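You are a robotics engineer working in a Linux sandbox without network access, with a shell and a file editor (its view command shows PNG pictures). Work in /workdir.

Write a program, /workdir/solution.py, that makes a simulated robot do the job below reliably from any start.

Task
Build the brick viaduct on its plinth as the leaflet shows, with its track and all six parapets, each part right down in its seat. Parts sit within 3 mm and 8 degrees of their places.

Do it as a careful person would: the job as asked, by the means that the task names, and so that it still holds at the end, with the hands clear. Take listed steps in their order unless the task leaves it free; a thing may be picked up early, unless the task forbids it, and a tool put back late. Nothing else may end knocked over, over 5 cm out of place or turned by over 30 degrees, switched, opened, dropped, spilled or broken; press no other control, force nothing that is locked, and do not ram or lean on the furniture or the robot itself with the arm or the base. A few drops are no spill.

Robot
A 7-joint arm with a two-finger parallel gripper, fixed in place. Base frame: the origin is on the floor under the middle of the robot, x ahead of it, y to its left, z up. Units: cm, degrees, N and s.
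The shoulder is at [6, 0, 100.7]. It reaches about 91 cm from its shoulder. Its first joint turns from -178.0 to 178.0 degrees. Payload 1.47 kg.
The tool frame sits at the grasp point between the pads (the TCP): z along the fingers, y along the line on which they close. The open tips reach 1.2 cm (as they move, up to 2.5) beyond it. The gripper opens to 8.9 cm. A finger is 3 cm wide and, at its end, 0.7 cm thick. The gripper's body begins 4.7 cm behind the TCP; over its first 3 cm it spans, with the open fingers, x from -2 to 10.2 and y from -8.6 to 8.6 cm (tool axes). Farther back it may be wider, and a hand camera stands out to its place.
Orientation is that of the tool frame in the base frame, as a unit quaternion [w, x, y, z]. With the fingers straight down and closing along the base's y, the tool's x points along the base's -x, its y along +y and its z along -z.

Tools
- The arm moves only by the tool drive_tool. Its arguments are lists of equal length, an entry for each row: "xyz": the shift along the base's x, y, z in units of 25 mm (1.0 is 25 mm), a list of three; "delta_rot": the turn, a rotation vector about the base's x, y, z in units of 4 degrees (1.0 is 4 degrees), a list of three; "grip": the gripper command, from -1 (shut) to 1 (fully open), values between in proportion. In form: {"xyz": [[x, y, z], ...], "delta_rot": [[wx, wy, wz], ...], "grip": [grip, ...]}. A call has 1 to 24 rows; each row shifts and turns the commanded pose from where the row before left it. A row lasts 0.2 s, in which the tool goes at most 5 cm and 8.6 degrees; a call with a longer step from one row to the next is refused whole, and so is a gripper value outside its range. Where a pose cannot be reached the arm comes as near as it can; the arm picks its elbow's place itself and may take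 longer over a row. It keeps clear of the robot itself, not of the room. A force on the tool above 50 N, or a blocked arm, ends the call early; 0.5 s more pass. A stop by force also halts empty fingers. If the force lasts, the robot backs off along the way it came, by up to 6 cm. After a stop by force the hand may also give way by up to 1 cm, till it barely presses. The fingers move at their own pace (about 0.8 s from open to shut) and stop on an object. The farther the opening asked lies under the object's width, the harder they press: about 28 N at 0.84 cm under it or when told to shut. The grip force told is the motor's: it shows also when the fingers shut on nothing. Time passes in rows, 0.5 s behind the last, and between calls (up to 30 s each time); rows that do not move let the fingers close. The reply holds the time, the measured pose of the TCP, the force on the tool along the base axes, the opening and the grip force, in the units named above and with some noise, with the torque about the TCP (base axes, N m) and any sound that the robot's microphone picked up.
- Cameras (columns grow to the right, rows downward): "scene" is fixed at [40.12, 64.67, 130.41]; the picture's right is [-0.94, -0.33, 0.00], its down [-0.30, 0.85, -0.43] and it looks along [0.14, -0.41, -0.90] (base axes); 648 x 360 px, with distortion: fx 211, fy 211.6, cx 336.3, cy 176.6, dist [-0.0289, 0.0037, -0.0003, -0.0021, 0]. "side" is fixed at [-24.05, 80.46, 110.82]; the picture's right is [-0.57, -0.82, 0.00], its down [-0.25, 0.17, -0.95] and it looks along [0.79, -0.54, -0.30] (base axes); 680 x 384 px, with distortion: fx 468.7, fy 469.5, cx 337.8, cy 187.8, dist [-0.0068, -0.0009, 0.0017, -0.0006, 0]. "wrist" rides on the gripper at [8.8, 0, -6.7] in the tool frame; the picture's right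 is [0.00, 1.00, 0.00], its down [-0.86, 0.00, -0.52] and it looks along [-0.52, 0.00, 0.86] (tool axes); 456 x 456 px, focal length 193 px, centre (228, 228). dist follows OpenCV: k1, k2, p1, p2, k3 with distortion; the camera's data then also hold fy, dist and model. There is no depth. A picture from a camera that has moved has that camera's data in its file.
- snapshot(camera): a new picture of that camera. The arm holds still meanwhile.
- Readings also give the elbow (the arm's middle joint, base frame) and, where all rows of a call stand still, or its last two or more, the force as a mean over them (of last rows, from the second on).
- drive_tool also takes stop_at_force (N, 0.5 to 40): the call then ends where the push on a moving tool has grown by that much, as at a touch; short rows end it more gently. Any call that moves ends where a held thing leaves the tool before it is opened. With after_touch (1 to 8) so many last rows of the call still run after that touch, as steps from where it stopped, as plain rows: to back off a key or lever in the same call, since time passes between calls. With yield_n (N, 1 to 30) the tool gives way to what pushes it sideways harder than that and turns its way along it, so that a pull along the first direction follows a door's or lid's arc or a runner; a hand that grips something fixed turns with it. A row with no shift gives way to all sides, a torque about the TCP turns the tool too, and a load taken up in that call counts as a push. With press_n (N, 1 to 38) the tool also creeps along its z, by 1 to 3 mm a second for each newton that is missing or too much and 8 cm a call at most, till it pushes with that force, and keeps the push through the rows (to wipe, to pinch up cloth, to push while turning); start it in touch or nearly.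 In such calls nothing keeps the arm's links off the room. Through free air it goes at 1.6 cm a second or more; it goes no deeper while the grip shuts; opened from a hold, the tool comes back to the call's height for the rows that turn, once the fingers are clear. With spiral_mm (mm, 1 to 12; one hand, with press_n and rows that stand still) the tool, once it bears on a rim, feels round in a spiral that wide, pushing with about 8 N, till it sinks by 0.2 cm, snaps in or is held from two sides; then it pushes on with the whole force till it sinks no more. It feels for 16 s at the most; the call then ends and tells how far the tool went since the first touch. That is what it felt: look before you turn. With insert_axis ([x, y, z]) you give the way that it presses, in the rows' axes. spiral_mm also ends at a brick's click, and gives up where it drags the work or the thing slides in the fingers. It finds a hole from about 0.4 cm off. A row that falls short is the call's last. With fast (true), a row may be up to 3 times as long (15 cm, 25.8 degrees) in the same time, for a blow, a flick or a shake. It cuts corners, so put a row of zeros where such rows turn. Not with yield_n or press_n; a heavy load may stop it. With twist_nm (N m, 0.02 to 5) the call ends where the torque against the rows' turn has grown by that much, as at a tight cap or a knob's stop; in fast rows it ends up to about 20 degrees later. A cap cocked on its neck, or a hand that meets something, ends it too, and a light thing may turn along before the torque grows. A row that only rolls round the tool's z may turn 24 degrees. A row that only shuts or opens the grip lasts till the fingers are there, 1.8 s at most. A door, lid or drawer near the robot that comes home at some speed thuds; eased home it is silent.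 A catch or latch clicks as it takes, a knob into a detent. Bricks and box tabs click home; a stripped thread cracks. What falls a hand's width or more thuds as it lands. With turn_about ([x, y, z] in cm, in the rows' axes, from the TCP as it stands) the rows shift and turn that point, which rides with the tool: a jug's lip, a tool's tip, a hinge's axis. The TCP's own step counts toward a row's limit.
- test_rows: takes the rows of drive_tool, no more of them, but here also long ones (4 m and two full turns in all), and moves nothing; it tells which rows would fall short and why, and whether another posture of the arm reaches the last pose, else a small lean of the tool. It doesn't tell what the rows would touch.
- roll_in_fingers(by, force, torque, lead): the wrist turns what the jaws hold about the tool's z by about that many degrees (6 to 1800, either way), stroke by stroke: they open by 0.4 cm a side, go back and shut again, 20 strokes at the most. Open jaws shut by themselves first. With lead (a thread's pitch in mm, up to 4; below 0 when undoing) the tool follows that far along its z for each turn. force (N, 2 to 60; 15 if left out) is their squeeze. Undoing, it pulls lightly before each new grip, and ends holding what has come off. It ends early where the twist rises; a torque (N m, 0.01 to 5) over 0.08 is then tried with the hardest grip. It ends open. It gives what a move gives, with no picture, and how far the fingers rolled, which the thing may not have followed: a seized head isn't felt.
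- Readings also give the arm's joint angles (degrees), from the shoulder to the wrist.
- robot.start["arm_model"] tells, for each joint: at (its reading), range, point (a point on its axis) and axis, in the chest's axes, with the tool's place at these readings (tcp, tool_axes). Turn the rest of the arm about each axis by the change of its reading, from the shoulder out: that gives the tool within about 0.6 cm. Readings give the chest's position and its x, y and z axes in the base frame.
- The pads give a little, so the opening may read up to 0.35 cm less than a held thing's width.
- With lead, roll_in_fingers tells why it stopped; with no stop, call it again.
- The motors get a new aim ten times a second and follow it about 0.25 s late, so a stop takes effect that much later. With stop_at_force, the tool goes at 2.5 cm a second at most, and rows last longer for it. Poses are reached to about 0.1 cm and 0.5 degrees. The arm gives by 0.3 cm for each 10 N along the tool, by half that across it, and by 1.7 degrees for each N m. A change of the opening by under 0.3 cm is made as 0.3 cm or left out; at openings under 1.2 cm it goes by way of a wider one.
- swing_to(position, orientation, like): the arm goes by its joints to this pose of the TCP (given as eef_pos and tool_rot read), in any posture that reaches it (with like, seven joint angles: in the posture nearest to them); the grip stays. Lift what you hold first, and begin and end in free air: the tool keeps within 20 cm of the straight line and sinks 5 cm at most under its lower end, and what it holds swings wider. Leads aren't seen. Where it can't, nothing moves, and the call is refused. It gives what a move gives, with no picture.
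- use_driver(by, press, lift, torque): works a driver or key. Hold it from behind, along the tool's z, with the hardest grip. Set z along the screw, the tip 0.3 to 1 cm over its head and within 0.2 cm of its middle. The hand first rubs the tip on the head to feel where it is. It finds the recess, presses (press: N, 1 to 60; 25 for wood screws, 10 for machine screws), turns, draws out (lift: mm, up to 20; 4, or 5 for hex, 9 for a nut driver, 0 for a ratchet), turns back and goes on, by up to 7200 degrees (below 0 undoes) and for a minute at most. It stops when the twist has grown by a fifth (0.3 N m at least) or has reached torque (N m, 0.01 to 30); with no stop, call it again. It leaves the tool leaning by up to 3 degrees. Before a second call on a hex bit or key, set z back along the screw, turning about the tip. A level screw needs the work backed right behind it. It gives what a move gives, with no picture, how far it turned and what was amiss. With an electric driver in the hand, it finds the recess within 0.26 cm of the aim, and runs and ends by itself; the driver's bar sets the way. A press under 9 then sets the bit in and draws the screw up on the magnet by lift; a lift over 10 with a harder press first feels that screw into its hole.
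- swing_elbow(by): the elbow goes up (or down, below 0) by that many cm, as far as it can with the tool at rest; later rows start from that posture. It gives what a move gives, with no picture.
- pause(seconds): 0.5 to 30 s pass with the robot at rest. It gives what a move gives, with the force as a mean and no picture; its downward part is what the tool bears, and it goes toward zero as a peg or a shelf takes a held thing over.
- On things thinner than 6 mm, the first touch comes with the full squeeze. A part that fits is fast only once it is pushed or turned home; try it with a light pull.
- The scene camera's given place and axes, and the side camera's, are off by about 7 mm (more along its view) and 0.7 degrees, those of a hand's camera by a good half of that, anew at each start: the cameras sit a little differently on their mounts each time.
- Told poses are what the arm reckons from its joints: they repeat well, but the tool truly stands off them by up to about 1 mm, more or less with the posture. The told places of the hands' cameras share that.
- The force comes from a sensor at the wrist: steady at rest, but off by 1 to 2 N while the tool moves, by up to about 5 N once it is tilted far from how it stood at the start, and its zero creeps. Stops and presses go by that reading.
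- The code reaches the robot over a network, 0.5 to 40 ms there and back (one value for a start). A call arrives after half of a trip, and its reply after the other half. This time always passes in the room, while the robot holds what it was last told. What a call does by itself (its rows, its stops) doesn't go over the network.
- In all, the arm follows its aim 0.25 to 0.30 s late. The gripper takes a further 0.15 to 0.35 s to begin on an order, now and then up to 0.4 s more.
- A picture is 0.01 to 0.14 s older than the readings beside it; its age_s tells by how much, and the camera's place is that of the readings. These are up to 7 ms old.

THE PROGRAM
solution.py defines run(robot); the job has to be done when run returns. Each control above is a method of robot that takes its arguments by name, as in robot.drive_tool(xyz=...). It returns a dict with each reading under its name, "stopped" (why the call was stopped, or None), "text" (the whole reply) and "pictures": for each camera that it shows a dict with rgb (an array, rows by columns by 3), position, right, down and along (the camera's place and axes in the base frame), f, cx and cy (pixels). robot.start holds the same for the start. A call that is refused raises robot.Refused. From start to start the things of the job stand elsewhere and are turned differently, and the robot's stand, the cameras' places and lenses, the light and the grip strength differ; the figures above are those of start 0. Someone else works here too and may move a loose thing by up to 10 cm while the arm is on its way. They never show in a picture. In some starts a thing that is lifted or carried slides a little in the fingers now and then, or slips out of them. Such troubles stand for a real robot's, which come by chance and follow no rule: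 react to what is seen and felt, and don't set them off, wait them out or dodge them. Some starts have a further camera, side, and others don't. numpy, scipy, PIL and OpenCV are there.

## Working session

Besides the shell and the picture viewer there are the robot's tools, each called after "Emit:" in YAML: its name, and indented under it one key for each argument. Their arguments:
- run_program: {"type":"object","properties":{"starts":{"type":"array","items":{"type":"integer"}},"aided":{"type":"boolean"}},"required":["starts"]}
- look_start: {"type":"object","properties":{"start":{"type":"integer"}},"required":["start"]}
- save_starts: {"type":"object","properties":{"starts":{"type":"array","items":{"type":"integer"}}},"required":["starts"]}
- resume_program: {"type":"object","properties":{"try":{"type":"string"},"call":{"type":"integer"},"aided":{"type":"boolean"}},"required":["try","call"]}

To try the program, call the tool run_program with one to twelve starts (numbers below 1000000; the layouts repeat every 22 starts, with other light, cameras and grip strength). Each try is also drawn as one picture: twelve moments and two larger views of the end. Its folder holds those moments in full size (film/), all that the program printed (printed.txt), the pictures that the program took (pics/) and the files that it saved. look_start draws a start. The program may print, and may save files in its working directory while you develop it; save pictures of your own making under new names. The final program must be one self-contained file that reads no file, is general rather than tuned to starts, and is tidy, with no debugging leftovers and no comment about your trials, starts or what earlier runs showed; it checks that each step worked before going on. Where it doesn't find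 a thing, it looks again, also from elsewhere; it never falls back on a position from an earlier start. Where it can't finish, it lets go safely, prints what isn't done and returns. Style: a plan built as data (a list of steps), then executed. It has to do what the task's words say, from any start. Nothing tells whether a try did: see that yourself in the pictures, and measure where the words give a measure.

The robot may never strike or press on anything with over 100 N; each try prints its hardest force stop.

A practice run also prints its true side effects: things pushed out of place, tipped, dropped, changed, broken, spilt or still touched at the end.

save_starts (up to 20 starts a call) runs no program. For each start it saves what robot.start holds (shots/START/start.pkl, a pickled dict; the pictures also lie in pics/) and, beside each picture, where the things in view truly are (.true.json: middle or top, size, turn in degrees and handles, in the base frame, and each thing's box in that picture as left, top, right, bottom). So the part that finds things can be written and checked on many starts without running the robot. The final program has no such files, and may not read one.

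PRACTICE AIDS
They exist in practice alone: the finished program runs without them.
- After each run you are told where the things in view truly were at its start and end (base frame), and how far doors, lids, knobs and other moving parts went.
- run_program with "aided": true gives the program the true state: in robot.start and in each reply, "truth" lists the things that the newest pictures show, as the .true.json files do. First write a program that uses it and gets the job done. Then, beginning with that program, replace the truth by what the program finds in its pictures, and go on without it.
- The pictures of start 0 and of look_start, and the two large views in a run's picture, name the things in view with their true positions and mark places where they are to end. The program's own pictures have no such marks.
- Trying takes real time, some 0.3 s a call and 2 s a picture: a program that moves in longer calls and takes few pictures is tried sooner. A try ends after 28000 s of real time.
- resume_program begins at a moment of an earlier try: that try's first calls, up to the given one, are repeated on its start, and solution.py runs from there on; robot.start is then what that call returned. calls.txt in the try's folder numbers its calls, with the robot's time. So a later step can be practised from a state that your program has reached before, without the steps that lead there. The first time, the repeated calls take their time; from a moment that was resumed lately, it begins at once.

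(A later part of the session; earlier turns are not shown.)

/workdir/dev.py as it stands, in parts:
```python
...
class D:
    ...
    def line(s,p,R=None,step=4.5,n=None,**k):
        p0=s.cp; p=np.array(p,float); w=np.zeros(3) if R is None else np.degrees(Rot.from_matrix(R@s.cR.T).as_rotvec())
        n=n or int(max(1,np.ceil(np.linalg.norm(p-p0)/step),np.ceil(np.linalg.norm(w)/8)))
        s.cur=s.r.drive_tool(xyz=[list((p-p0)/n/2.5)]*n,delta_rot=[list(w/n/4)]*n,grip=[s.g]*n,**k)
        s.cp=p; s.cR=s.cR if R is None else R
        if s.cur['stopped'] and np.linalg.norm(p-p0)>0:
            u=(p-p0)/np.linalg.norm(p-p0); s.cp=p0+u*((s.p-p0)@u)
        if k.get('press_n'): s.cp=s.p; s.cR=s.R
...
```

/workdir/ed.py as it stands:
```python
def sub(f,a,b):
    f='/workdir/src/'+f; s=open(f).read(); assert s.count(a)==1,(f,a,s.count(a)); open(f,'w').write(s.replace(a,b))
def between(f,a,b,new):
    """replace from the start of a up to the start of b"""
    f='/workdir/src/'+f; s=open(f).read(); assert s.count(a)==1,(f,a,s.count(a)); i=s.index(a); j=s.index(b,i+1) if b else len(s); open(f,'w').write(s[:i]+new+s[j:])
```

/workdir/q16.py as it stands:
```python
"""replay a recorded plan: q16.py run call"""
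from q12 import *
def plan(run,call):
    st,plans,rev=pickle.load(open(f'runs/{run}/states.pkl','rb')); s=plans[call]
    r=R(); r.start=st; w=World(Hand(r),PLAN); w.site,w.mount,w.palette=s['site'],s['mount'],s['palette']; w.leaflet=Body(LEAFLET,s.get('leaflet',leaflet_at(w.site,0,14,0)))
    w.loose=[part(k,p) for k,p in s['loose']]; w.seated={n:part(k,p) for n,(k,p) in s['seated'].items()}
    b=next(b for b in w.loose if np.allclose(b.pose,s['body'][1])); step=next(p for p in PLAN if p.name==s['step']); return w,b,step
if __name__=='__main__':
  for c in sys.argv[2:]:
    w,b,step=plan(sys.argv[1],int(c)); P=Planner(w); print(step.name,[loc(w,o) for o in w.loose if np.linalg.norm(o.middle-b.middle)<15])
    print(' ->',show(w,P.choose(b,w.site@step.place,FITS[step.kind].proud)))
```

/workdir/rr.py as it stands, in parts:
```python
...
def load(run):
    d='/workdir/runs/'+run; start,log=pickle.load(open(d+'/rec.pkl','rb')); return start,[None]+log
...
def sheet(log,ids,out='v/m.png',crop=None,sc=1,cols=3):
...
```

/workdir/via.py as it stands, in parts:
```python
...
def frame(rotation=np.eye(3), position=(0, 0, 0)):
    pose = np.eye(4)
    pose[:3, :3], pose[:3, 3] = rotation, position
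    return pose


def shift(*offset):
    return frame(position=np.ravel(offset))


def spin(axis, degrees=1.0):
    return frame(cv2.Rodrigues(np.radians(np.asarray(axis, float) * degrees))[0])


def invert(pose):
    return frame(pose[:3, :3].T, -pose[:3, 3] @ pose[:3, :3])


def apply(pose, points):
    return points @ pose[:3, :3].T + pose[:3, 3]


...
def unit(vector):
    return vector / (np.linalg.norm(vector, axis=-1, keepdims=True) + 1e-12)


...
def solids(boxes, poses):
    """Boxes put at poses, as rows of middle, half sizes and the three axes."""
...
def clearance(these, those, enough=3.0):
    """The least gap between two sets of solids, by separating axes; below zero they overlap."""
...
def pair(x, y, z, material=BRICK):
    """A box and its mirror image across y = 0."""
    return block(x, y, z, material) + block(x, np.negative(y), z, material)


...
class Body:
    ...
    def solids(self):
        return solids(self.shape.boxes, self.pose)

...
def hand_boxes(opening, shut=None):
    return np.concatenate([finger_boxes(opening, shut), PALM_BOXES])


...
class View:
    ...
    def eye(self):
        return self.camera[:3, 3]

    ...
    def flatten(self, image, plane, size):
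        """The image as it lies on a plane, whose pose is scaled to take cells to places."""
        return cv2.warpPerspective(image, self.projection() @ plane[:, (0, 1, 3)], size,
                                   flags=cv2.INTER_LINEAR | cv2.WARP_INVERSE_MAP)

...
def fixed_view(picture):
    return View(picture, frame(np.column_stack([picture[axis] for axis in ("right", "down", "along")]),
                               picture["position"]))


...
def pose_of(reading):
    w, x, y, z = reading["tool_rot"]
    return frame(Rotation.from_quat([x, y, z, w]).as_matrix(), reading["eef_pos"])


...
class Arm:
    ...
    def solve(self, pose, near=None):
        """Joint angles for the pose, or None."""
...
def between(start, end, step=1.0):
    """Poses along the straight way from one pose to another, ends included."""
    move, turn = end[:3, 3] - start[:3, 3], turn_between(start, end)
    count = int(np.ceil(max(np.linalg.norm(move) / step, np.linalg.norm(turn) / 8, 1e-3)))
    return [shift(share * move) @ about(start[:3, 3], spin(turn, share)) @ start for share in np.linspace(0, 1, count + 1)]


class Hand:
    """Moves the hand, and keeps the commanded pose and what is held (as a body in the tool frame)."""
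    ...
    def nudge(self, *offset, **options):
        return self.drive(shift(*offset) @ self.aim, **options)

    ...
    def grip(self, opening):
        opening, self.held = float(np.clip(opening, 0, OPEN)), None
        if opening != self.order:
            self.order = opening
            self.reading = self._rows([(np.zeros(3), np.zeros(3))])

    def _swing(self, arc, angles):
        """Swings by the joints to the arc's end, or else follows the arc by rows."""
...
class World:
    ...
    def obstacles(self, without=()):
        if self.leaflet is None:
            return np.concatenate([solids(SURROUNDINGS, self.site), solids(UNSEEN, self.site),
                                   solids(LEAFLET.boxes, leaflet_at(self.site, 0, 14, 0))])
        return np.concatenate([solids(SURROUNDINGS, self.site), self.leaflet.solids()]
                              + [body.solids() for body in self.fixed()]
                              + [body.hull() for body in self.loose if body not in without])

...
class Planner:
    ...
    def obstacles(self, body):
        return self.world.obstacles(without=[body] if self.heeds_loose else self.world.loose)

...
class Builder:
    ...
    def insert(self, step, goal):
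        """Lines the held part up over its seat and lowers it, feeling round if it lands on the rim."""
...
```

View /workdir/v/m.png

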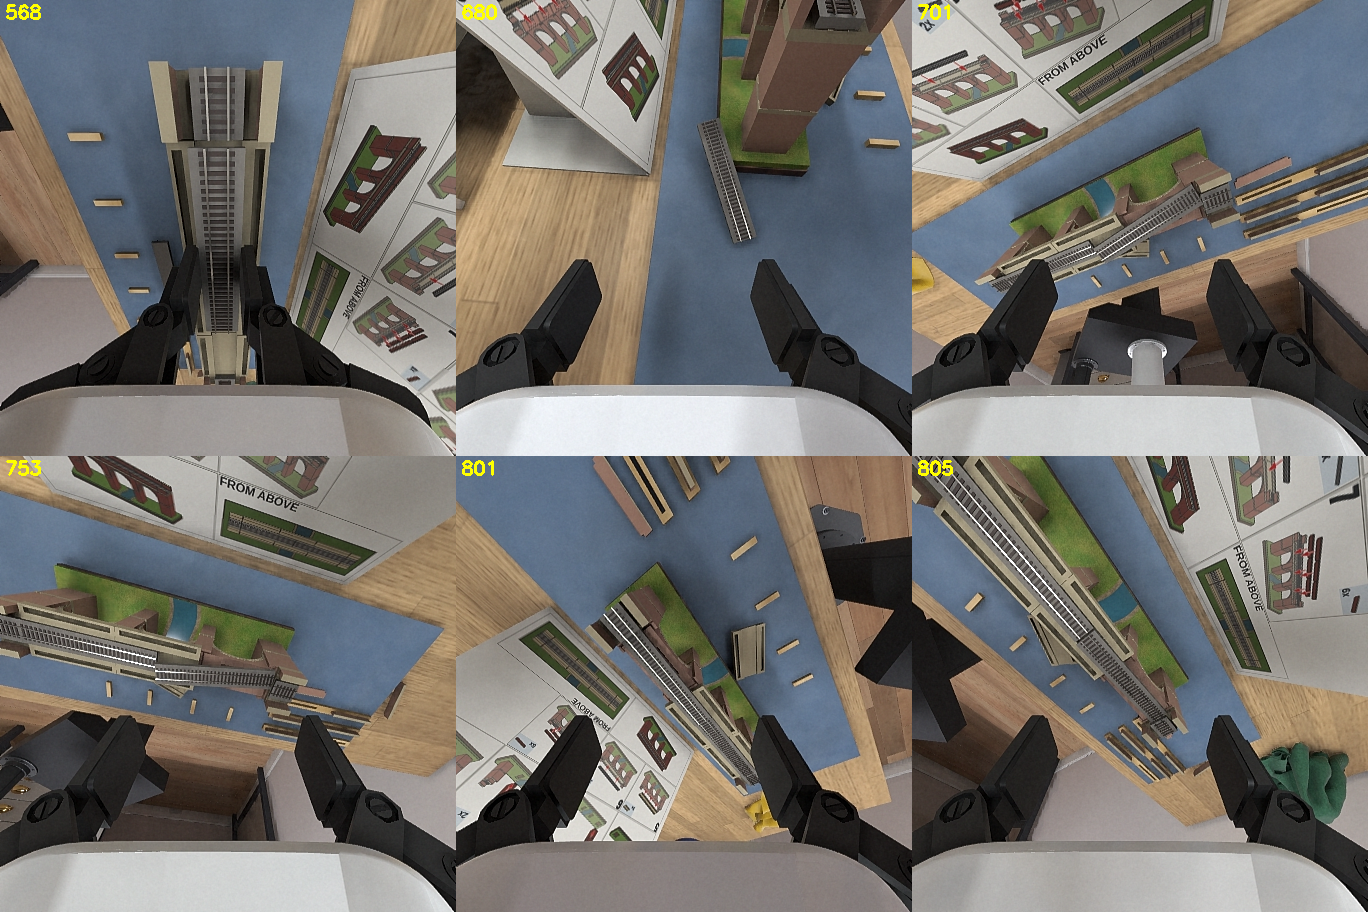

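```bash
cd /workdir; python rr.py 027_start119 592-660 | grep -v snapshot | cut -c1-150 | sed 's/  */ /g' | awk 'NR<=14 || (NR>22 && NR<42) || NR>46' ; python - <<'E'
import rr
s,log=rr.load('027_start119')
rr.sheet(log,[588,597,607,611,640,657],sc=1)
E
```

```text
593 drive d[0.0, 0.0, 0.0] n1 g4.30 t982 [51.31, 12.97, 87.96] w 4.28 0.0 F [0.1, 0.1, 0.0] 
594 drive d[0.0, 0.0, 6.0] n2 g4.30 t983 [51.25, 12.93, 93.95] w 4.28 0.0 F [-0.1, 0.2, -0.2] 
595 swing t985 [53.11, 10.39, 94.04] w 4.28 0.1 F [0.2, 0.3, 0.1] 
596 drive d[0.0, 0.0, -12.0] n4 g4.30 t986 [52.79, 10.22, 81.58] w 4.28 0.1 F [-1.1, 0.0, -3.4] 
598 drive d[0.99, -0.94, 3.76] n4 g4.30 t988 [54.1, 9.31, 85.81] w 4.28 0.0 F [0.3, 0.1, 0.1] 
599 drive d[0.0, 0.0, 0.0] n1 g8.89 t990 [54.1, 9.36, 85.79] w 8.88 0.0 F [0.0, -0.3, 0.2] 
600 drive d[0.0, 0.0, 10.34] n4 g8.89 t991 [54.11, 9.39, 96.14] w 8.88 0.0 F [0.2, 0.2, 0.1] 
601 swing t993 [38.93, 19.64, 96.08] w 8.88 0.1 F [0.0, 0.3, 0.3] 
602 drive d[0.0, 0.0, -12.0] n4 g8.89 t994 [38.89, 19.68, 84.06] w 8.88 0.1 F [-0.1, 0.0, 0.0] 
604 drive d[0.0, 0.0, 4.0] n2 g8.89 t995 [38.93, 19.66, 88.07] w 8.88 0.1 F [-0.1, 0.3, 0.0] 
605 swing t997 [49.11, 9.52, 87.87] w 8.88 0.1 F [0.1, 0.2, 0.2] 
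607 drive d[0.0, 0.0, 4.0] n2 g8.89 t998 [49.1, 9.57, 91.9] w 8.88 0.1 F [0.1, 0.2, 0.0] 
608 swing t1002 [52.67, 4.99, 91.87] w 8.88 0.0 F [0.1, 0.3, 0.2] 
609 drive d[0.0, 0.0, -4.0] n2 g8.89 t1002 [52.71, 4.97, 87.95] w 8.88 0.1 F [0.0, 0.5, 0.1] 
621 drive d[0.0, 0.0, 0.31] n1 g4.30 t1019 [51.63, 9.41, 78.22] w 4.28 0.2 F [0.2, 0.0, 0.2] 
622 drive d[0.0, 0.0, 0.0] n1 g1.20 t1020 [51.62, 9.41, 78.22] w 2.48 27.6 F [0.1, 0.0, 0.4] 
623 drive d[0.0, 0.0, 1.5] n4 g1.20 20 t1022 [51.62, 9.44, 79.71] w 2.48 27.8 F [-0.1, 0.1, 0.0] 
624 drive d[0.0, 0.0, 2.0] n2 g1.20 t1023 [51.61, 9.36, 81.67] w 2.48 28.1 F [0.3, -0.3, -0.1] 
626 drive d[0.0, 0.0, 20.0] n7 g1.20 t1025 [51.59, 9.37, 101.77] w 2.48 28.1 F [0.2, 0.3, 0.0] 
627 swing t1028 [24.95, 47.46, 101.77] w 2.48 28.0 F [0.0, 0.4, 0.4] 
628 drive d[0.0, 0.0, -10.1] n4 g1.20 t1030 [25.0, 47.38, 91.66] w 2.48 27.5 F [0.4, 0.7, 0.6] 
629 drive d[0.0, 0.0, -6.0] n12 g1.20 6 t1033 [24.99, 47.45, 85.65] w 2.48 28.3 F [0.0, 0.5, 0.2] 
631 drive d[-0.04, 0.01, -0.49] n2 g1.20 3 t1034 [24.96, 47.44, 85.19] w 2.48 28.1 F [-0.1, 0.5, 0.4] 
632 drive d[0.0, 0.0, -1.5] n5 g1.20 2.5 t1035 [24.98, 47.41, 83.65] w 2.48 27.9 F [-0.1, 0.5, 0.4] 
633 drive d[0.0, 0.0, -2.0] n17 g1.20 2.5 t1038 [24.9, 47.44, 82.64] w 2.48 28.2 F [0.2, 0.6, 0.9] stopped in row 11: the force o 
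634 drive d[0.0, 0.0, 0.0] n1 g3.78 t1039 [24.9, 47.43, 82.64] w 3.8 0.1 F [0.1, 0.7, 0.4] 
635 drive d[-3.64, 0.97, 1.35] n4 g3.78 t1041 [21.29, 48.3, 84.03] w 3.8 0.1 F [0.2, 0.5, 0.5] 
636 drive d[0.0, 0.0, 0.0] n1 g8.89 t1042 [21.28, 48.3, 84.03] w 8.84 0.0 F [0.1, 0.5, 0.3] 
637 swing t1044 [17.18, 54.03, 90.01] w 8.84 0.0 F [0.0, 0.5, 0.4] 
639 swing t1050 [27.36, 42.46, 94.25] w 8.84 0.1 F [0.0, 0.2, 0.0] 
641 swing t1056 [30.69, 45.37, 94.25] w 8.84 0.1 F [0.2, 0.1, 0.1] 
643 swing t1059 [30.03, 48.92, 94.21] w 8.84 0.0 F [0.5, -0.2, -0.3] 
645 drive d[0.0, 0.0, 0.0] n1 g4.30 t1062 [30.02, 48.95, 94.25] w 4.28 0.1 F [0.1, 0.2, 0.1] 
652 drive d[0.0, 0.0, 0.0] n1 g1.20 t1073 [21.75, 48.29, 77.86] w 2.52 27.9 F [0.2, 0.3, -0.1] 
653 drive d[0.0, 0.0, 1.5] n4 g1.20 20 t1074 [21.77, 48.34, 79.44] w 2.48 27.5 F [0.3, 0.1, -0.2] 
654 drive d[0.0, 0.0, 16.0] n6 g1.20 t1076 [21.76, 48.29, 95.4] w 2.48 27.6 F [0.3, 0.1, -0.2] 
655 swing t1077 [42.61, 39.53, 95.53] w 1.2 0.1 F [-8.1, 10.3, -1.1] the held thing left the tool; 
656 drive d[0.01, 0.01, 4.0] n4 g1.20 t1079 [44.4, 37.64, 99.47] w 1.2 0.1 F [0.4, 0.2, -0.1] 
657 drive d[0.0, 0.0, 0.0] n1 g8.89 t1080 [44.4, 37.64, 99.49] w 8.84 0.0 F [0.2, 0.1, -0.1] 
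658 swing t1083 [37.21, 27.98, 93.97] w 8.84 0.0 F [1.0, 0.0, 0.4] 
659 drive d[0.0, 0.0, -8.0] n3 g8.89 t1084 [37.26, 28.09, 85.96] w 8.84 0.0 F [0.9, 0.5, 0.6] 
```

View /workdir/v/m.png

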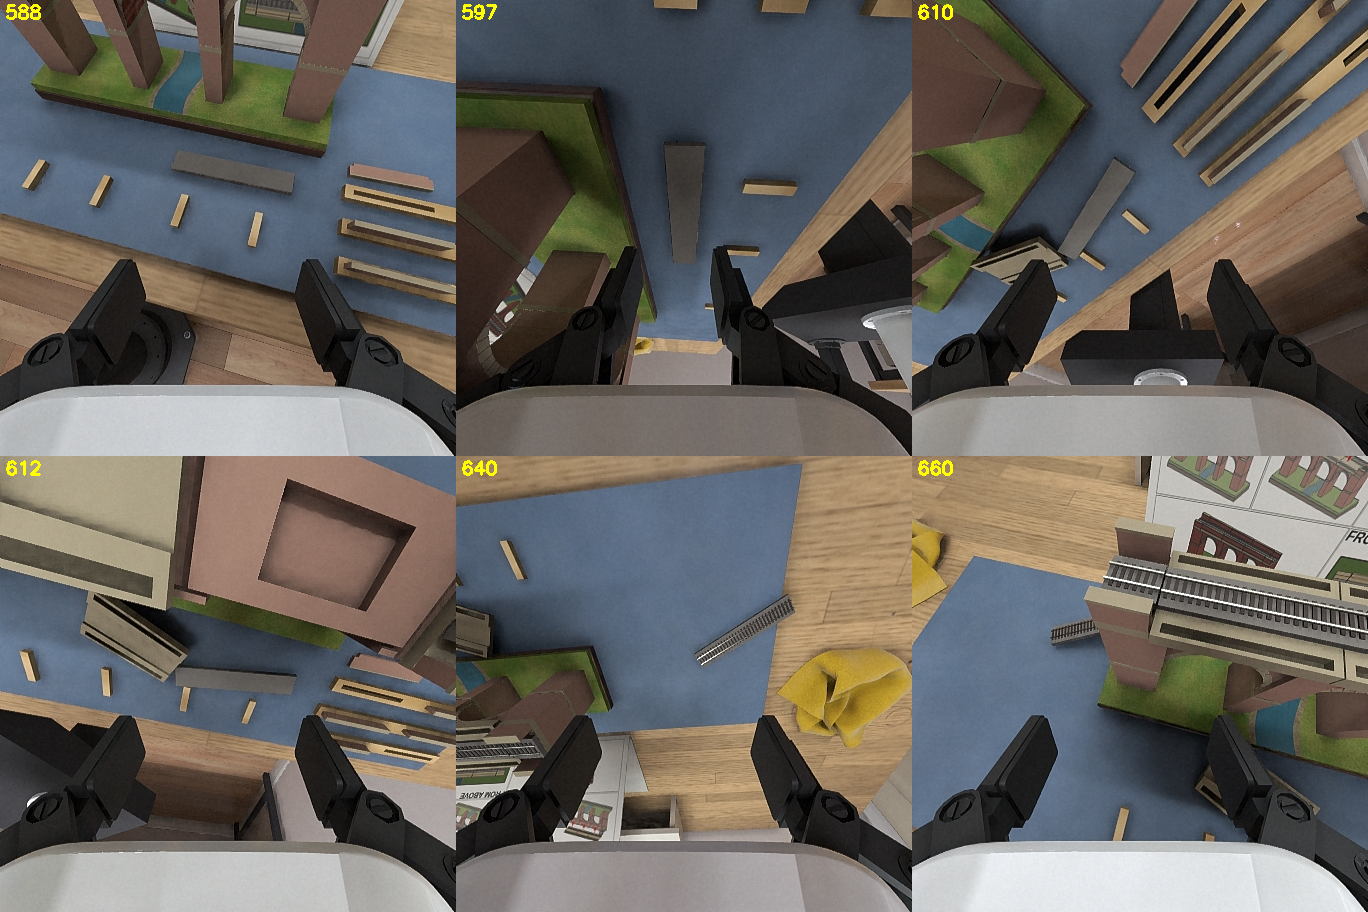

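```bash
cd /workdir; cat > q21.py <<'E'
"""clearance of the executed path: q21.py run plan_call a b"""
from q16 import *
run=sys.argv[1]; w,b,step=plan(run,int(sys.argv[2])); start,log=rr.load(run); obs=w.obstacles(without=[b]); last=None
for i in range(int(sys.argv[3]),int(sys.argv[4])+1):
    n,k,o=log[i]
    if n=='snapshot' or isinstance(o,str): continue
    p=pose_of(o)
    if last is not None and n=='drive_tool':
        bx=hand_boxes(o['width']); c=[[clearance(solids(bx[j:j+1],q),obs) for j in range(len(bx))] for q in between(last,p)]
        c=np.array(c); print(i,apply(invert(w.site),p[:3,3]).round(1),'axes',(w.site[:3,:3].T@p[:3,:3]).T.round(2)[[0,2]].tolist(),c.min(1).round(1),c.min(0).argmin(),o['wrist_force'])
    last=p
E
python q21.py 027_start119 592 593 609; python q21.py 027_start21 647 648 663; python rr.py 027_start21 648-664 | cut -c1-160
```

```text
594 [ 7.6 -9.1 18.8] axes [[-0.26, 0.97, -0.0], [0.0, -0.0, -1.0]] [3. 3. 3. 3. 3. 3. 3.] 6 [-0.1, 0.2, -0.2]
596 [ 10.6 -10.    6.4] axes [[0.94, 0.03, -0.34], [-0.34, 0.01, -0.94]] [3.  3.  2.7 2.2 2.1 1.1 0.8 0.7 0.7 0.8 0.8 0.8 0.9 0.9] 7 [-1.1, 0.0, -3.4]
598 [12.2 -9.7 10.6] axes [[0.94, 0.02, -0.34], [-0.34, -0.01, -0.94]] [0.9 0.8 0.8 0.7 0.6 0.6] 7 [0.3, 0.1, 0.1]
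599 [12.1 -9.6 10.6] axes [[0.94, 0.02, -0.34], [-0.34, -0.01, -0.94]] [-1.3 -1.3] 7 [0.0, -0.3, 0.2]
600 [12.1 -9.6 21. ] axes [[0.94, 0.02, -0.34], [-0.34, -0.01, -0.94]] [-1.3 -0.4 -0.1  0.3  1.2  1.3  1.3  1.7  2.2  3.   3.   3. ] 7 [0.2, 0.2, 0.1]
602 [ -5.9 -13.1   8.9] axes [[0.73, 0.34, 0.59], [0.53, 0.25, -0.81]] [3.  3.  3.  3.  3.  3.  3.  3.  3.  3.  3.  2.9 2.6 2.6] 7 [-0.1, 0.0, 0.0]
604 [ -5.9 -13.1  12.9] axes [[0.73, 0.34, 0.59], [0.53, 0.25, -0.81]] [2.6 2.6 2.8 3.  3.  3. ] 7 [-0.1, 0.3, 0.0]
607 [  8.5 -13.   16.7] axes [[0.26, -0.97, 0.0], [0.0, -0.0, -1.0]] [3. 3. 3. 3. 3. 3.] 0 [0.1, 0.2, 0.0]
609 [ 14.3 -13.7  12.8] axes [[0.71, 0.71, -0.0], [-0.0, -0.0, -1.0]] [3. 3. 3. 3. 3.] 0 [0.0, 0.5, 0.1]
649 [-10.4  -9.4  18.5] axes [[-0.0, 1.0, -0.0], [-0.0, -0.0, -1.0]] [3. 3. 3. 3. 3. 3. 3.] 0 [-0.1, -0.3, -0.3]
651 [-13.1  -8.6  10. ] axes [[0.88, -0.06, 0.48], [0.48, 0.11, -0.87]] [ 3.   3.   2.3  1.9  1.7  0.8  0.1 -0.  -0.  -0.1] 7 [-0.3, 0.1, 2.6]
652 [-13.   -8.8  10.1] axes [[0.87, -0.05, 0.49], [0.49, 0.09, -0.87]] [-0.1 -0. ] 7 [-3.1, -0.8, 6.4]
653 [-15.   -9.2  13.4] axes [[0.87, -0.05, 0.49], [0.5, 0.08, -0.87]] [-0.   0.1  0.2  0.3  1. ] 7 [-0.1, -0.3, 0.0]
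654 [-14.9  -9.2  13.4] axes [[0.87, -0.05, 0.49], [0.5, 0.08, -0.86]] [1. 1.] 7 [0.1, -0.5, 0.1]
655 [-14.9  -9.3  18.7] axes [[0.87, -0.05, 0.49], [0.49, 0.08, -0.87]] [1.  1.8 1.9 2.1 3.  3.  3. ] 7 [-0.3, -0.1, 0.2]
657 [-7.  -9.5  6.8] axes [[0.94, 0.01, -0.34], [-0.34, 0.01, -0.94]] [3.  3.  3.  3.  2.1 2.1 1.4 0.5 0.5 0.5 0.5 0.5 0.5 0.5] 7 [0.3, 1.0, 0.5]
659 [-7.  -9.4  6.8] axes [[0.94, 0.0, -0.34], [-0.34, 0.0, -0.94]] [0.5 0.4] 7 [-0.8, -0.7, -0.2]
660 [-8.4 -9.3  3.5] axes [[0.94, 0.0, -0.34], [-0.34, 0.0, -0.94]] [0.4 0.3 0.3 0.3 0.6] 7 [-0.2, -0.6, 1.6]
661 [-8.4 -9.3  3.5] axes [[0.94, 0.0, -0.34], [-0.34, 0.0, -0.94]] [0.6 0.5] 7 [-0.2, -0.4, 1.0]
662 [-8.4 -9.1  3.3] axes [[0.94, 0.01, -0.34], [-0.34, 0.01, -0.94]] [0.5 0.4] 7 [0.5, 0.3, 6.6]
663 [-8.3 -8.8  3.6] axes [[0.94, 0.01, -0.35], [-0.35, 0.02, -0.94]] [0.5 0.7] 0 [2.9, -0.2, 10.1]
648 drive d[0.0, 0.0, 0.0] n1 g4.30  t1019 [45.15, 10.96, 87.9] w 4.27 0.0 F [0.1, -0.5, 0.2]  
649 drive d[0.0, 0.0, 5.79] n2 g4.30  t1020 [45.13, 10.95, 93.64] w 4.27 0.0 F [-0.1, -0.3, -0.3]  
650 swing  t1023 [44.96, 12.85, 93.72] w 4.27 0.0 F [0.2, -0.4, 0.1]  
651 drive d[0.0, 0.0, -12.0] n4 g4.30  t1024 [45.88, 13.58, 85.16] w 4.32 0.3 F [-0.3, 0.1, 2.6] stopped in row 4: the force on 
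652 drive d[0.0, 0.0, 0.0] n1 g4.32  t1025 [45.74, 13.56, 85.25] w 4.32 0.5 F [-3.1, -0.8, 6.4]  
653 drive d[-0.45, 1.93, 3.47] n5 g4.32  t1027 [45.28, 15.47, 88.58] w 4.27 0.0 F [-0.1, -0.3, 0.0]  
654 drive d[0.0, 0.0, 0.0] n1 g4.30  t1028 [45.28, 15.43, 88.55] w 4.27 0.1 F [0.1, -0.5, 0.1]  
655 drive d[0.0, 0.0, 5.36] n2 g4.30  t1029 [45.25, 15.46, 93.89] w 4.27 0.1 F [-0.3, -0.1, 0.2]  
656 swing  t1031 [44.92, 7.4, 93.99] w 4.27 0.1 F [-0.1, -0.3, -0.1]  
657 drive d[0.0, 0.0, -12.0] n4 g4.30  t1032 [45.04, 7.48, 81.98] w 4.27 0.0 F [0.3, 1.0, 0.5]  
658 snapshot
659 drive d[0.2, 0.08, -0.01] n1 g4.30  t1033 [45.12, 7.49, 81.96] w 4.27 0.0 F [-0.8, -0.7, -0.2]  
660 drive d[-0.0, 1.38, -3.35] n10 g4.30 5 t1036 [45.19, 8.9, 78.68] w 4.27 0.4 F [-0.2, -0.6, 1.6]  
661 drive d[0.0, 0.0, -1.11] n10 g4.30 2.5 t1037 [45.22, 8.91, 78.68] w 4.27 0.1 F [-0.2, -0.4, 1.0] stopped in row 3: the force on 
662 drive d[0.0, 0.0, -0.45] n2 g4.30  t1038 [45.37, 8.9, 78.53] w 4.32 1.2 F [0.5, 0.3, 6.6]  
663 drive d[0.0, 0.0, 0.0] n1 g1.20  t1039 [45.67, 8.84, 78.79] w 1.27 1.3 F [2.9, -0.2, 10.1]  
664 drive d[0.0, 0.0, 0.0] n1 g1.27  t1040 [45.67, 8.84, 78.79] w 1.27 0.8 F [3.1, -0.1, 10.2]  
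```

```bash
cd /workdir; cat > solution.py <<'E'
import sys,pickle; sys.path.insert(0,'/workdir')
from via import *
def run(robot):
    h=Hand(robot); s=robot.start['pictures']['side']; eye=np.array(s['position']); a=np.array(s['along']); out=[]
    p=eye+48*a; p[2]=97; yaw=np.degrees(np.arctan2(a[1],a[0]))
    h.nudge(0,0,6)
    for roll,ops in ((0,(8.89,6.5,4.3,2.2,0)),(90,(0,8.89)),(180,(4.3,))):
        t=shift(p)@spin(Z,yaw+roll)@spin(X,180); ang=h.arm.solve(t); h._swing([h.aim,t],ang)
        for o in ops:
            h.grip(o); robot.pause(seconds=0.5); r=robot.snapshot(camera='side'); out.append((h.pose,h.reading['width'],r['pictures']['side']))
    pickle.dump(out,open('hand.pkl','wb'))
E
```

```text
(no output)
```

Emit:
run_program:
  starts: [0]
  aided: true

```text
start 0: the program ran to its end; ended at 26 s after 26 calls; force stops 0; side effects: none; picture: runs/028_start0/film.png
truly, at the start (base frame, cm): viaduct abutment middle [33.4, 64.2, 81.6], turned 90.0 degrees; viaduct pier middle [33.5, 51.1, 80.6], turned 60.0 degrees; viaduct track middle [42.4, 26.9, 76.3], turned -45.0 degrees; viaduct abutment middle [40.8, 48.3, 81.6], turned 165.0 degrees; viaduct pier middle [45.8, 53.6, 80.6], turned -92.0 degrees; viaduct track middle [54.4, 14.8, 76.3], turned -45.0 degrees; viaduct arch middle [84.1, 12.9, 77.6], turned 141.0 degrees; deck slab middle [19.3, 53.0, 75.7], turned 26.0 degrees; parapet wall middle [65.5, 1.7, 76.4], turned -45.0 degrees; parapet wall middle [79.4, 19.2, 76.0], turned -153.0 degrees; viaduct arch middle [88.8, -0.1, 77.0], turned -167.0 degrees; deck slab middle [26.0, 43.9, 75.8], turned -98.0 degrees; parapet wall middle [68.3, 4.5, 76.4], turned -45.0 degrees; parapet wall middle [82.1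, -9.0, 74.8], turned -130.0 degrees; viaduct arch middle [80.3, 8.1, 77.6], turned -45.0 degrees; deck slab middle [33.9, 37.5, 75.8], turned 45.0 degrees
truly, at the end (base frame, cm): viaduct abutment middle [33.4, 64.2, 81.6], turned 90.0 degrees; viaduct pier middle [33.5, 51.1, 80.6], turned 60.0 degrees; viaduct track middle [42.4, 26.9, 76.3], turned -45.0 degrees; viaduct abutment middle [40.8, 48.3, 81.6], turned 165.0 degrees; viaduct pier middle [45.8, 53.6, 80.6], turned -92.0 degrees; viaduct track middle [54.4, 14.8, 76.3], turned -45.0 degrees; viaduct arch middle [84.1, 12.9, 77.6], turned 141.0 degrees; deck slab middle [19.3, 53.0, 75.7], turned 26.0 degrees; parapet wall middle [65.5, 1.7, 76.4], turned -45.0 degrees; parapet wall middle [79.4, 19.2, 76.0], turned -153.0 degrees; viaduct arch middle [88.8, -0.1, 77.0], turned -167.0 degrees; deck slab middle [26.0, 43.9, 75.8], turned -98.0 degrees; parapet wall middle [68.3, 4.5, 76.4], turned -45.0 degrees; parapet wall middle [82.1, -9.0, 74.8], turned -130.0 degrees; viaduct arch middle [80.3, 8.1, 77.6], turned -45.0 degrees; deck slab middle [33.9, 37.5, 75.8], turned 45.0 degrees
```

```bash
cd /workdir; cat > q22.py <<'E'
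import pickle,sys
from via import *
D=pickle.load(open('runs/028_start0/hand.pkl','rb')); ims=[]; C=0.05
dy,dz=map(float,sys.argv[1:3]); ids=list(map(int,sys.argv[3].split(','))); Z0,H=-19,22
for i in ids:
    T,wd,pic=D[i]; v=fixed_view(pic); side=i in (5,6); ax=0 if side else 1
    toward=(v.eye-T[:3,3]); sg=np.sign(np.cross(Z,toward)@T[:3,ax])
    T=shift(unit(np.cross(Z,toward))*dy+Z*dz)@T
    y0=-11 if not side or sg<0 else -8
    plane=T@frame(np.column_stack([np.eye(3)[ax]*sg*C,Z*C,np.zeros(3)]),np.eye(3)[ax]*sg*y0+Z*Z0)
    im=v.flatten(np.ascontiguousarray(cv2.undistort(pic['rgb'],v.lens,np.array(pic['dist']))),plane,(440,int(H/C)))
    im=np.ascontiguousarray((255*(im/255.)**0.55).astype(np.uint8)[...,::-1])
    for b in hand_boxes(wd):
        a=[(int((sg*p[ax]-y0)/C),int((p[2]-Z0)/C)) for p in b]; cv2.rectangle(im,a[0],a[1],(0,0,255),1)
    for k in range(-10,12,2): cv2.line(im,(int((k-y0)/C),0),(int((k-y0)/C),8),(0,255,255)); cv2.putText(im,str(k),(int((k-y0)/C)-6,20),0,0.35,(0,255,255))
    for k in range(-18,3,2): cv2.putText(im,str(k),(0,int((k-Z0)/C)+4),0,0.35,(0,255,255))
    cv2.putText(im,'%.1f'%wd,(390,430),0,0.6,(0,255,255),2); ims.append(im)
cv2.imwrite('v/m.png',np.vstack([np.hstack(ims[i:i+3]) for i in range(0,len(ims),3)]))
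E
python q22.py 0 0 0,2,4,7,5,6
```

```text
(no output)
```

View /workdir/v/m.png

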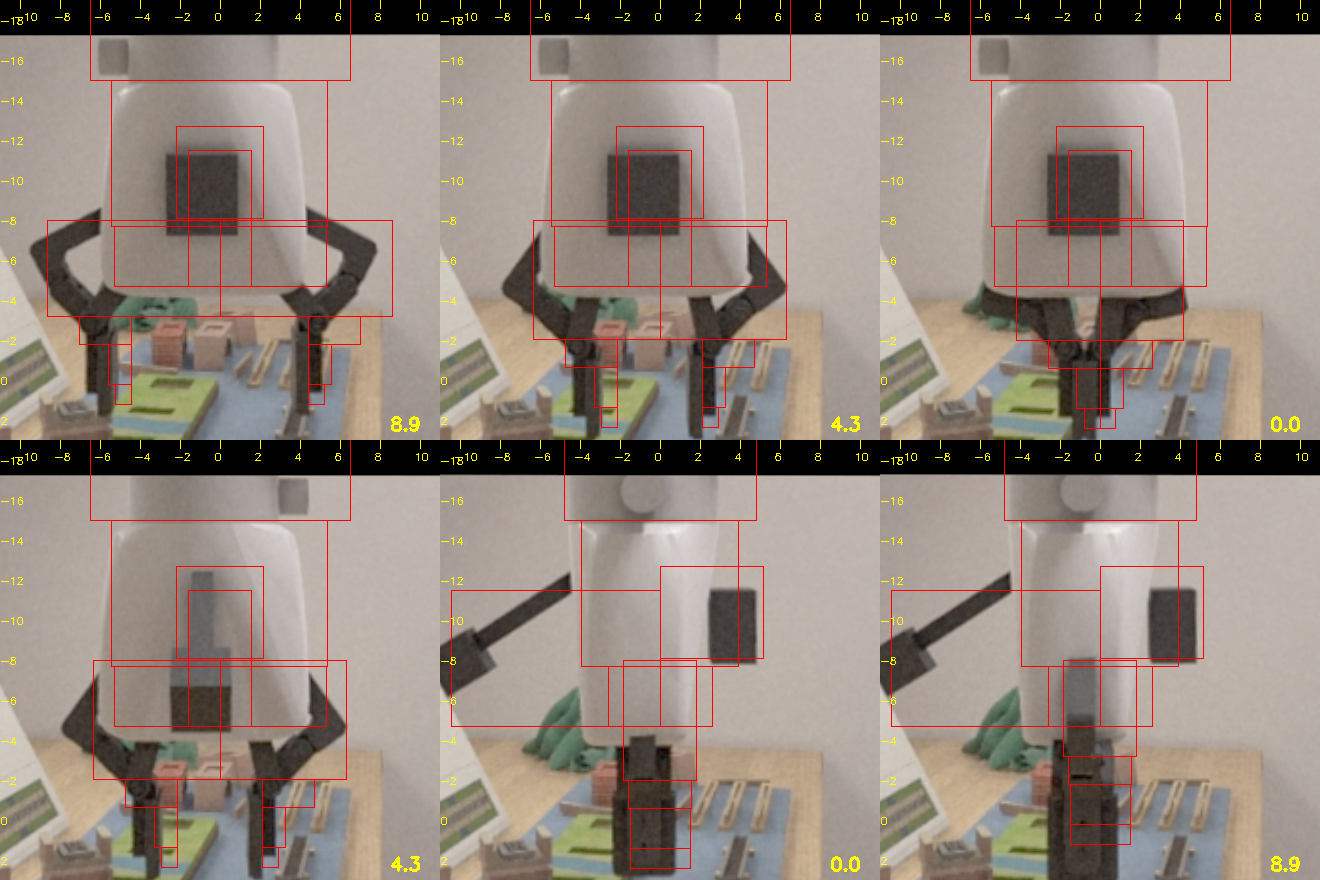

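```bash
cd /workdir; python - <<'E'
from ed import *
between('c_hand.py','    blocks = (pair(1.5','PALM_BOXES =','''    knuckle = 5.3 + 0.49 * opening - 0.0125 * opening ** 2
    blocks = (pair(1.5, (inner, outer + 0.78), (root - 1.0, tip))
              + pair(1.5, (inner, outer + 1.15), (root - 3.0, tip - 1.0))
              + pair(1.6, (inner, outer + 2.6), (root - 4.4, root - 3.0))
              + pair(1.6, (0, outer + 3.7), (root - 5.4, root - 4.4))
              + pair(1.2, (0, knuckle), (-8.6, root - 5.4)))
    return np.array([box for box, _ in blocks])


''')
E
sh mk.sh; sed -i 's/C=0.05/C=0.04/; s/Z0,H=-19,22/Z0,H=-13,17/; s/(440,int/(550,int/; s/(390,430)/(490,410)/' q22.py; python q22.py 0.8 0.1 0,1,2,3,4,5
```

```text
(no output)
```

View /workdir/v/m.png

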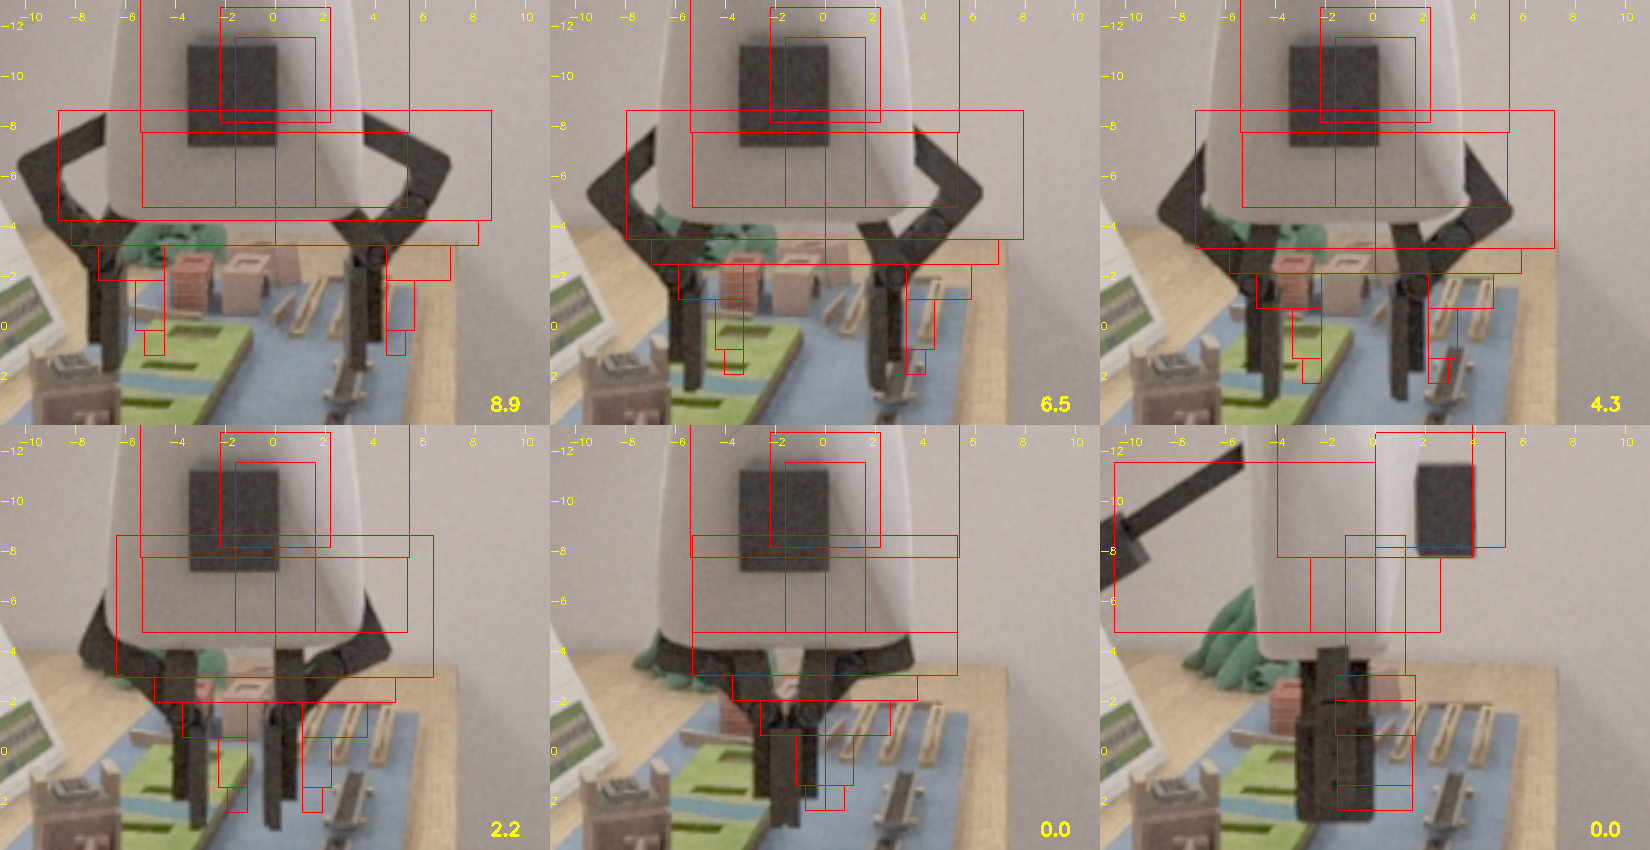

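```bash
cd /workdir; sed -i 's/C=0.04/C=0.05/; s/(550,int/(440,int/; s/(490,410)/(390,330)/' q22.py; python q22.py -0.8 0.0 0,1,2,3,4,5
```

```text
(no output)
```

View /workdir/v/m.png

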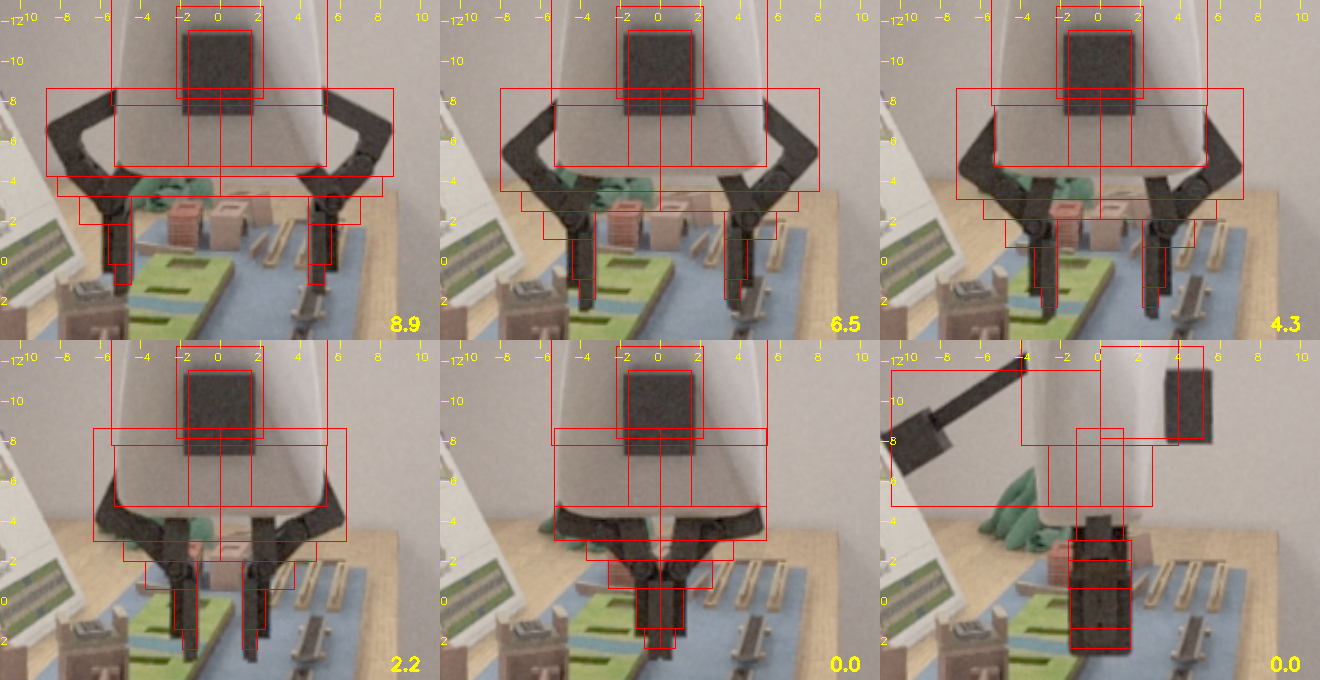

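```bash
cd /workdir; python rr.py 027_start21 748-762 | cut -c1-140; grep -h "judge tra" runs/02[1-6]*/diag.txt | sed 's/.* 0 \[/[/; s/ e\[.*//' | tr -d ' ' | tr '\n' ' '; python - <<'E'
import rr
s,log=rr.load('027_start21')
rr.sheet(log,[766,768,770,772],sc=1,cols=4)
E
```

```text
748 drive d[-0.06, 0.03, -0.01] n1 g1.20  t1178 [54.47, -0.67, 93.28] w 2.47 27.9 F [-0.2, -0.3, 0.1]  
749 drive d[-0.04, 0.04, -0.02] n1 g1.20  t1179 [54.37, -0.57, 93.27] w 2.47 28.1 F [-0.1, -0.2, 0.2]  
750 drive d[0.0, 0.0, -0.98] n4 g1.20 2.5 t1180 [54.38, -0.63, 92.26] w 2.47 27.7 F [0.0, -0.3, 0.2]  
751 drive d[0.0, 0.0, -1.4] n12 g1.20 2.5 t1183 [54.42, -0.57, 91.25] w 2.47 28.3 F [0.0, -0.3, 0.1] stopped in row 12: the force o 
752 drive d[0.0, 0.0, 0.0] n1 g3.37  t1184 [54.41, -0.55, 91.23] w 3.41 0.1 F [-0.1, -0.2, 0.1]  
753 drive d[0.01, 2.14, 3.38] n4 g3.37  t1186 [54.37, 1.54, 94.65] w 3.41 0.1 F [0.1, -0.5, 0.0]  
754 snapshot
755 drive d[0.04, -3.18, -2.02] n6 g3.37  t1187 [54.38, -1.6, 92.68] w 3.41 0.0 F [-0.1, 0.0, 0.1]  
756 drive d[0.0, 0.0, 0.0] n1 g0.00  t1189 [54.46, -1.66, 92.66] w 0.0 22.9 F [-0.1, -0.3, 0.1]  
757 drive d[0.0, 0.0, -0.3] n1 g0.00 2.5 t1190 [54.45, -1.67, 92.33] w 0.0 22.7 F [0.1, -0.8, 0.3]  
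758 drive d[0.0, 0.0, -1.4] n12 g0.00 2.5 t1193 [54.51, -1.64, 91.1] w 0.0 22.2 F [-0.1, -0.3, 0.1] stopped in row 12: the force o 
759 drive d[-0.02, -9.0, 1.51] n6 g0.00  t1195 [54.41, -10.67, 92.62] w 0.0 22.7 F [-0.2, -0.4, 0.0]  
760 drive d[0.0, 0.0, -0.3] n1 g0.00 2.5 t1195 [54.4, -10.68, 92.28] w 0.0 22.4 F [0.2, -0.5, -0.1]  
761 drive d[0.0, 0.0, -1.4] n12 g0.00 2.5 t1198 [54.45, -10.71, 91.24] w 0.0 22.4 F [-0.5, -0.3, 0.7] stopped in row 12: the force o 
762 drive d[0.0, 0.0, 3.0] n1 g0.00  t1199 [54.39, -10.65, 94.21] w 0.0 22.5 F [0.3, -0.5, 0.0]  

[-0.04,-0.04] [-0.04,-0.06] [-0.04,-0.04] [-0.04,-0.03] [-0.06,-0.06] [-0.03,-0.06] [-inf,-inf] [-0.04,-0.02] [-inf,-inf] [-inf,-inf] [-inf,-inf] [-inf,-inf] [-inf,-inf] [-inf,-inf] [-inf,-inf] [-inf,-inf] [-inf,-inf] [-inf,-inf] [-inf,-inf] [-inf,-inf] [-inf,-inf] [-inf,-inf] [-0.05,-0.05] [-0.03,-0.05] [-0.03,-0.05] [-0.06,-0.04] [-0.06,-0.05] [-0.06,-0.07] [-0.07,-0.07] [-0.07,-0.08] [-0.07,-0.06] [-0.03,-0.03] [-0.01,-0.01] [-0.03,-0.05] [-0.02,-0.03] [-0.02,-0.02] [-0.04,-0.04] [-0.05,-0.04] [-0.04,-0.05] [-0.07,-0.04] [-0.09,-0.08] [-0.08,-0.08] [-0.06,-0.04] [-0.04,-0.04] [-0.04,-0.04] [-0.05,-0.06] [-0.07,-0.07] [-0.06,-0.07] [-0.07,-0.07] [-0.05,-0.05] [-0.05,-0.03] [-0.05,-0.07] [-0.04,-0.02] [-0.03,-0.03] [-0.06,-0.05] [-0.05,-0.06] [-0.07,-0.06] [-0.03,-0.08] 
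```

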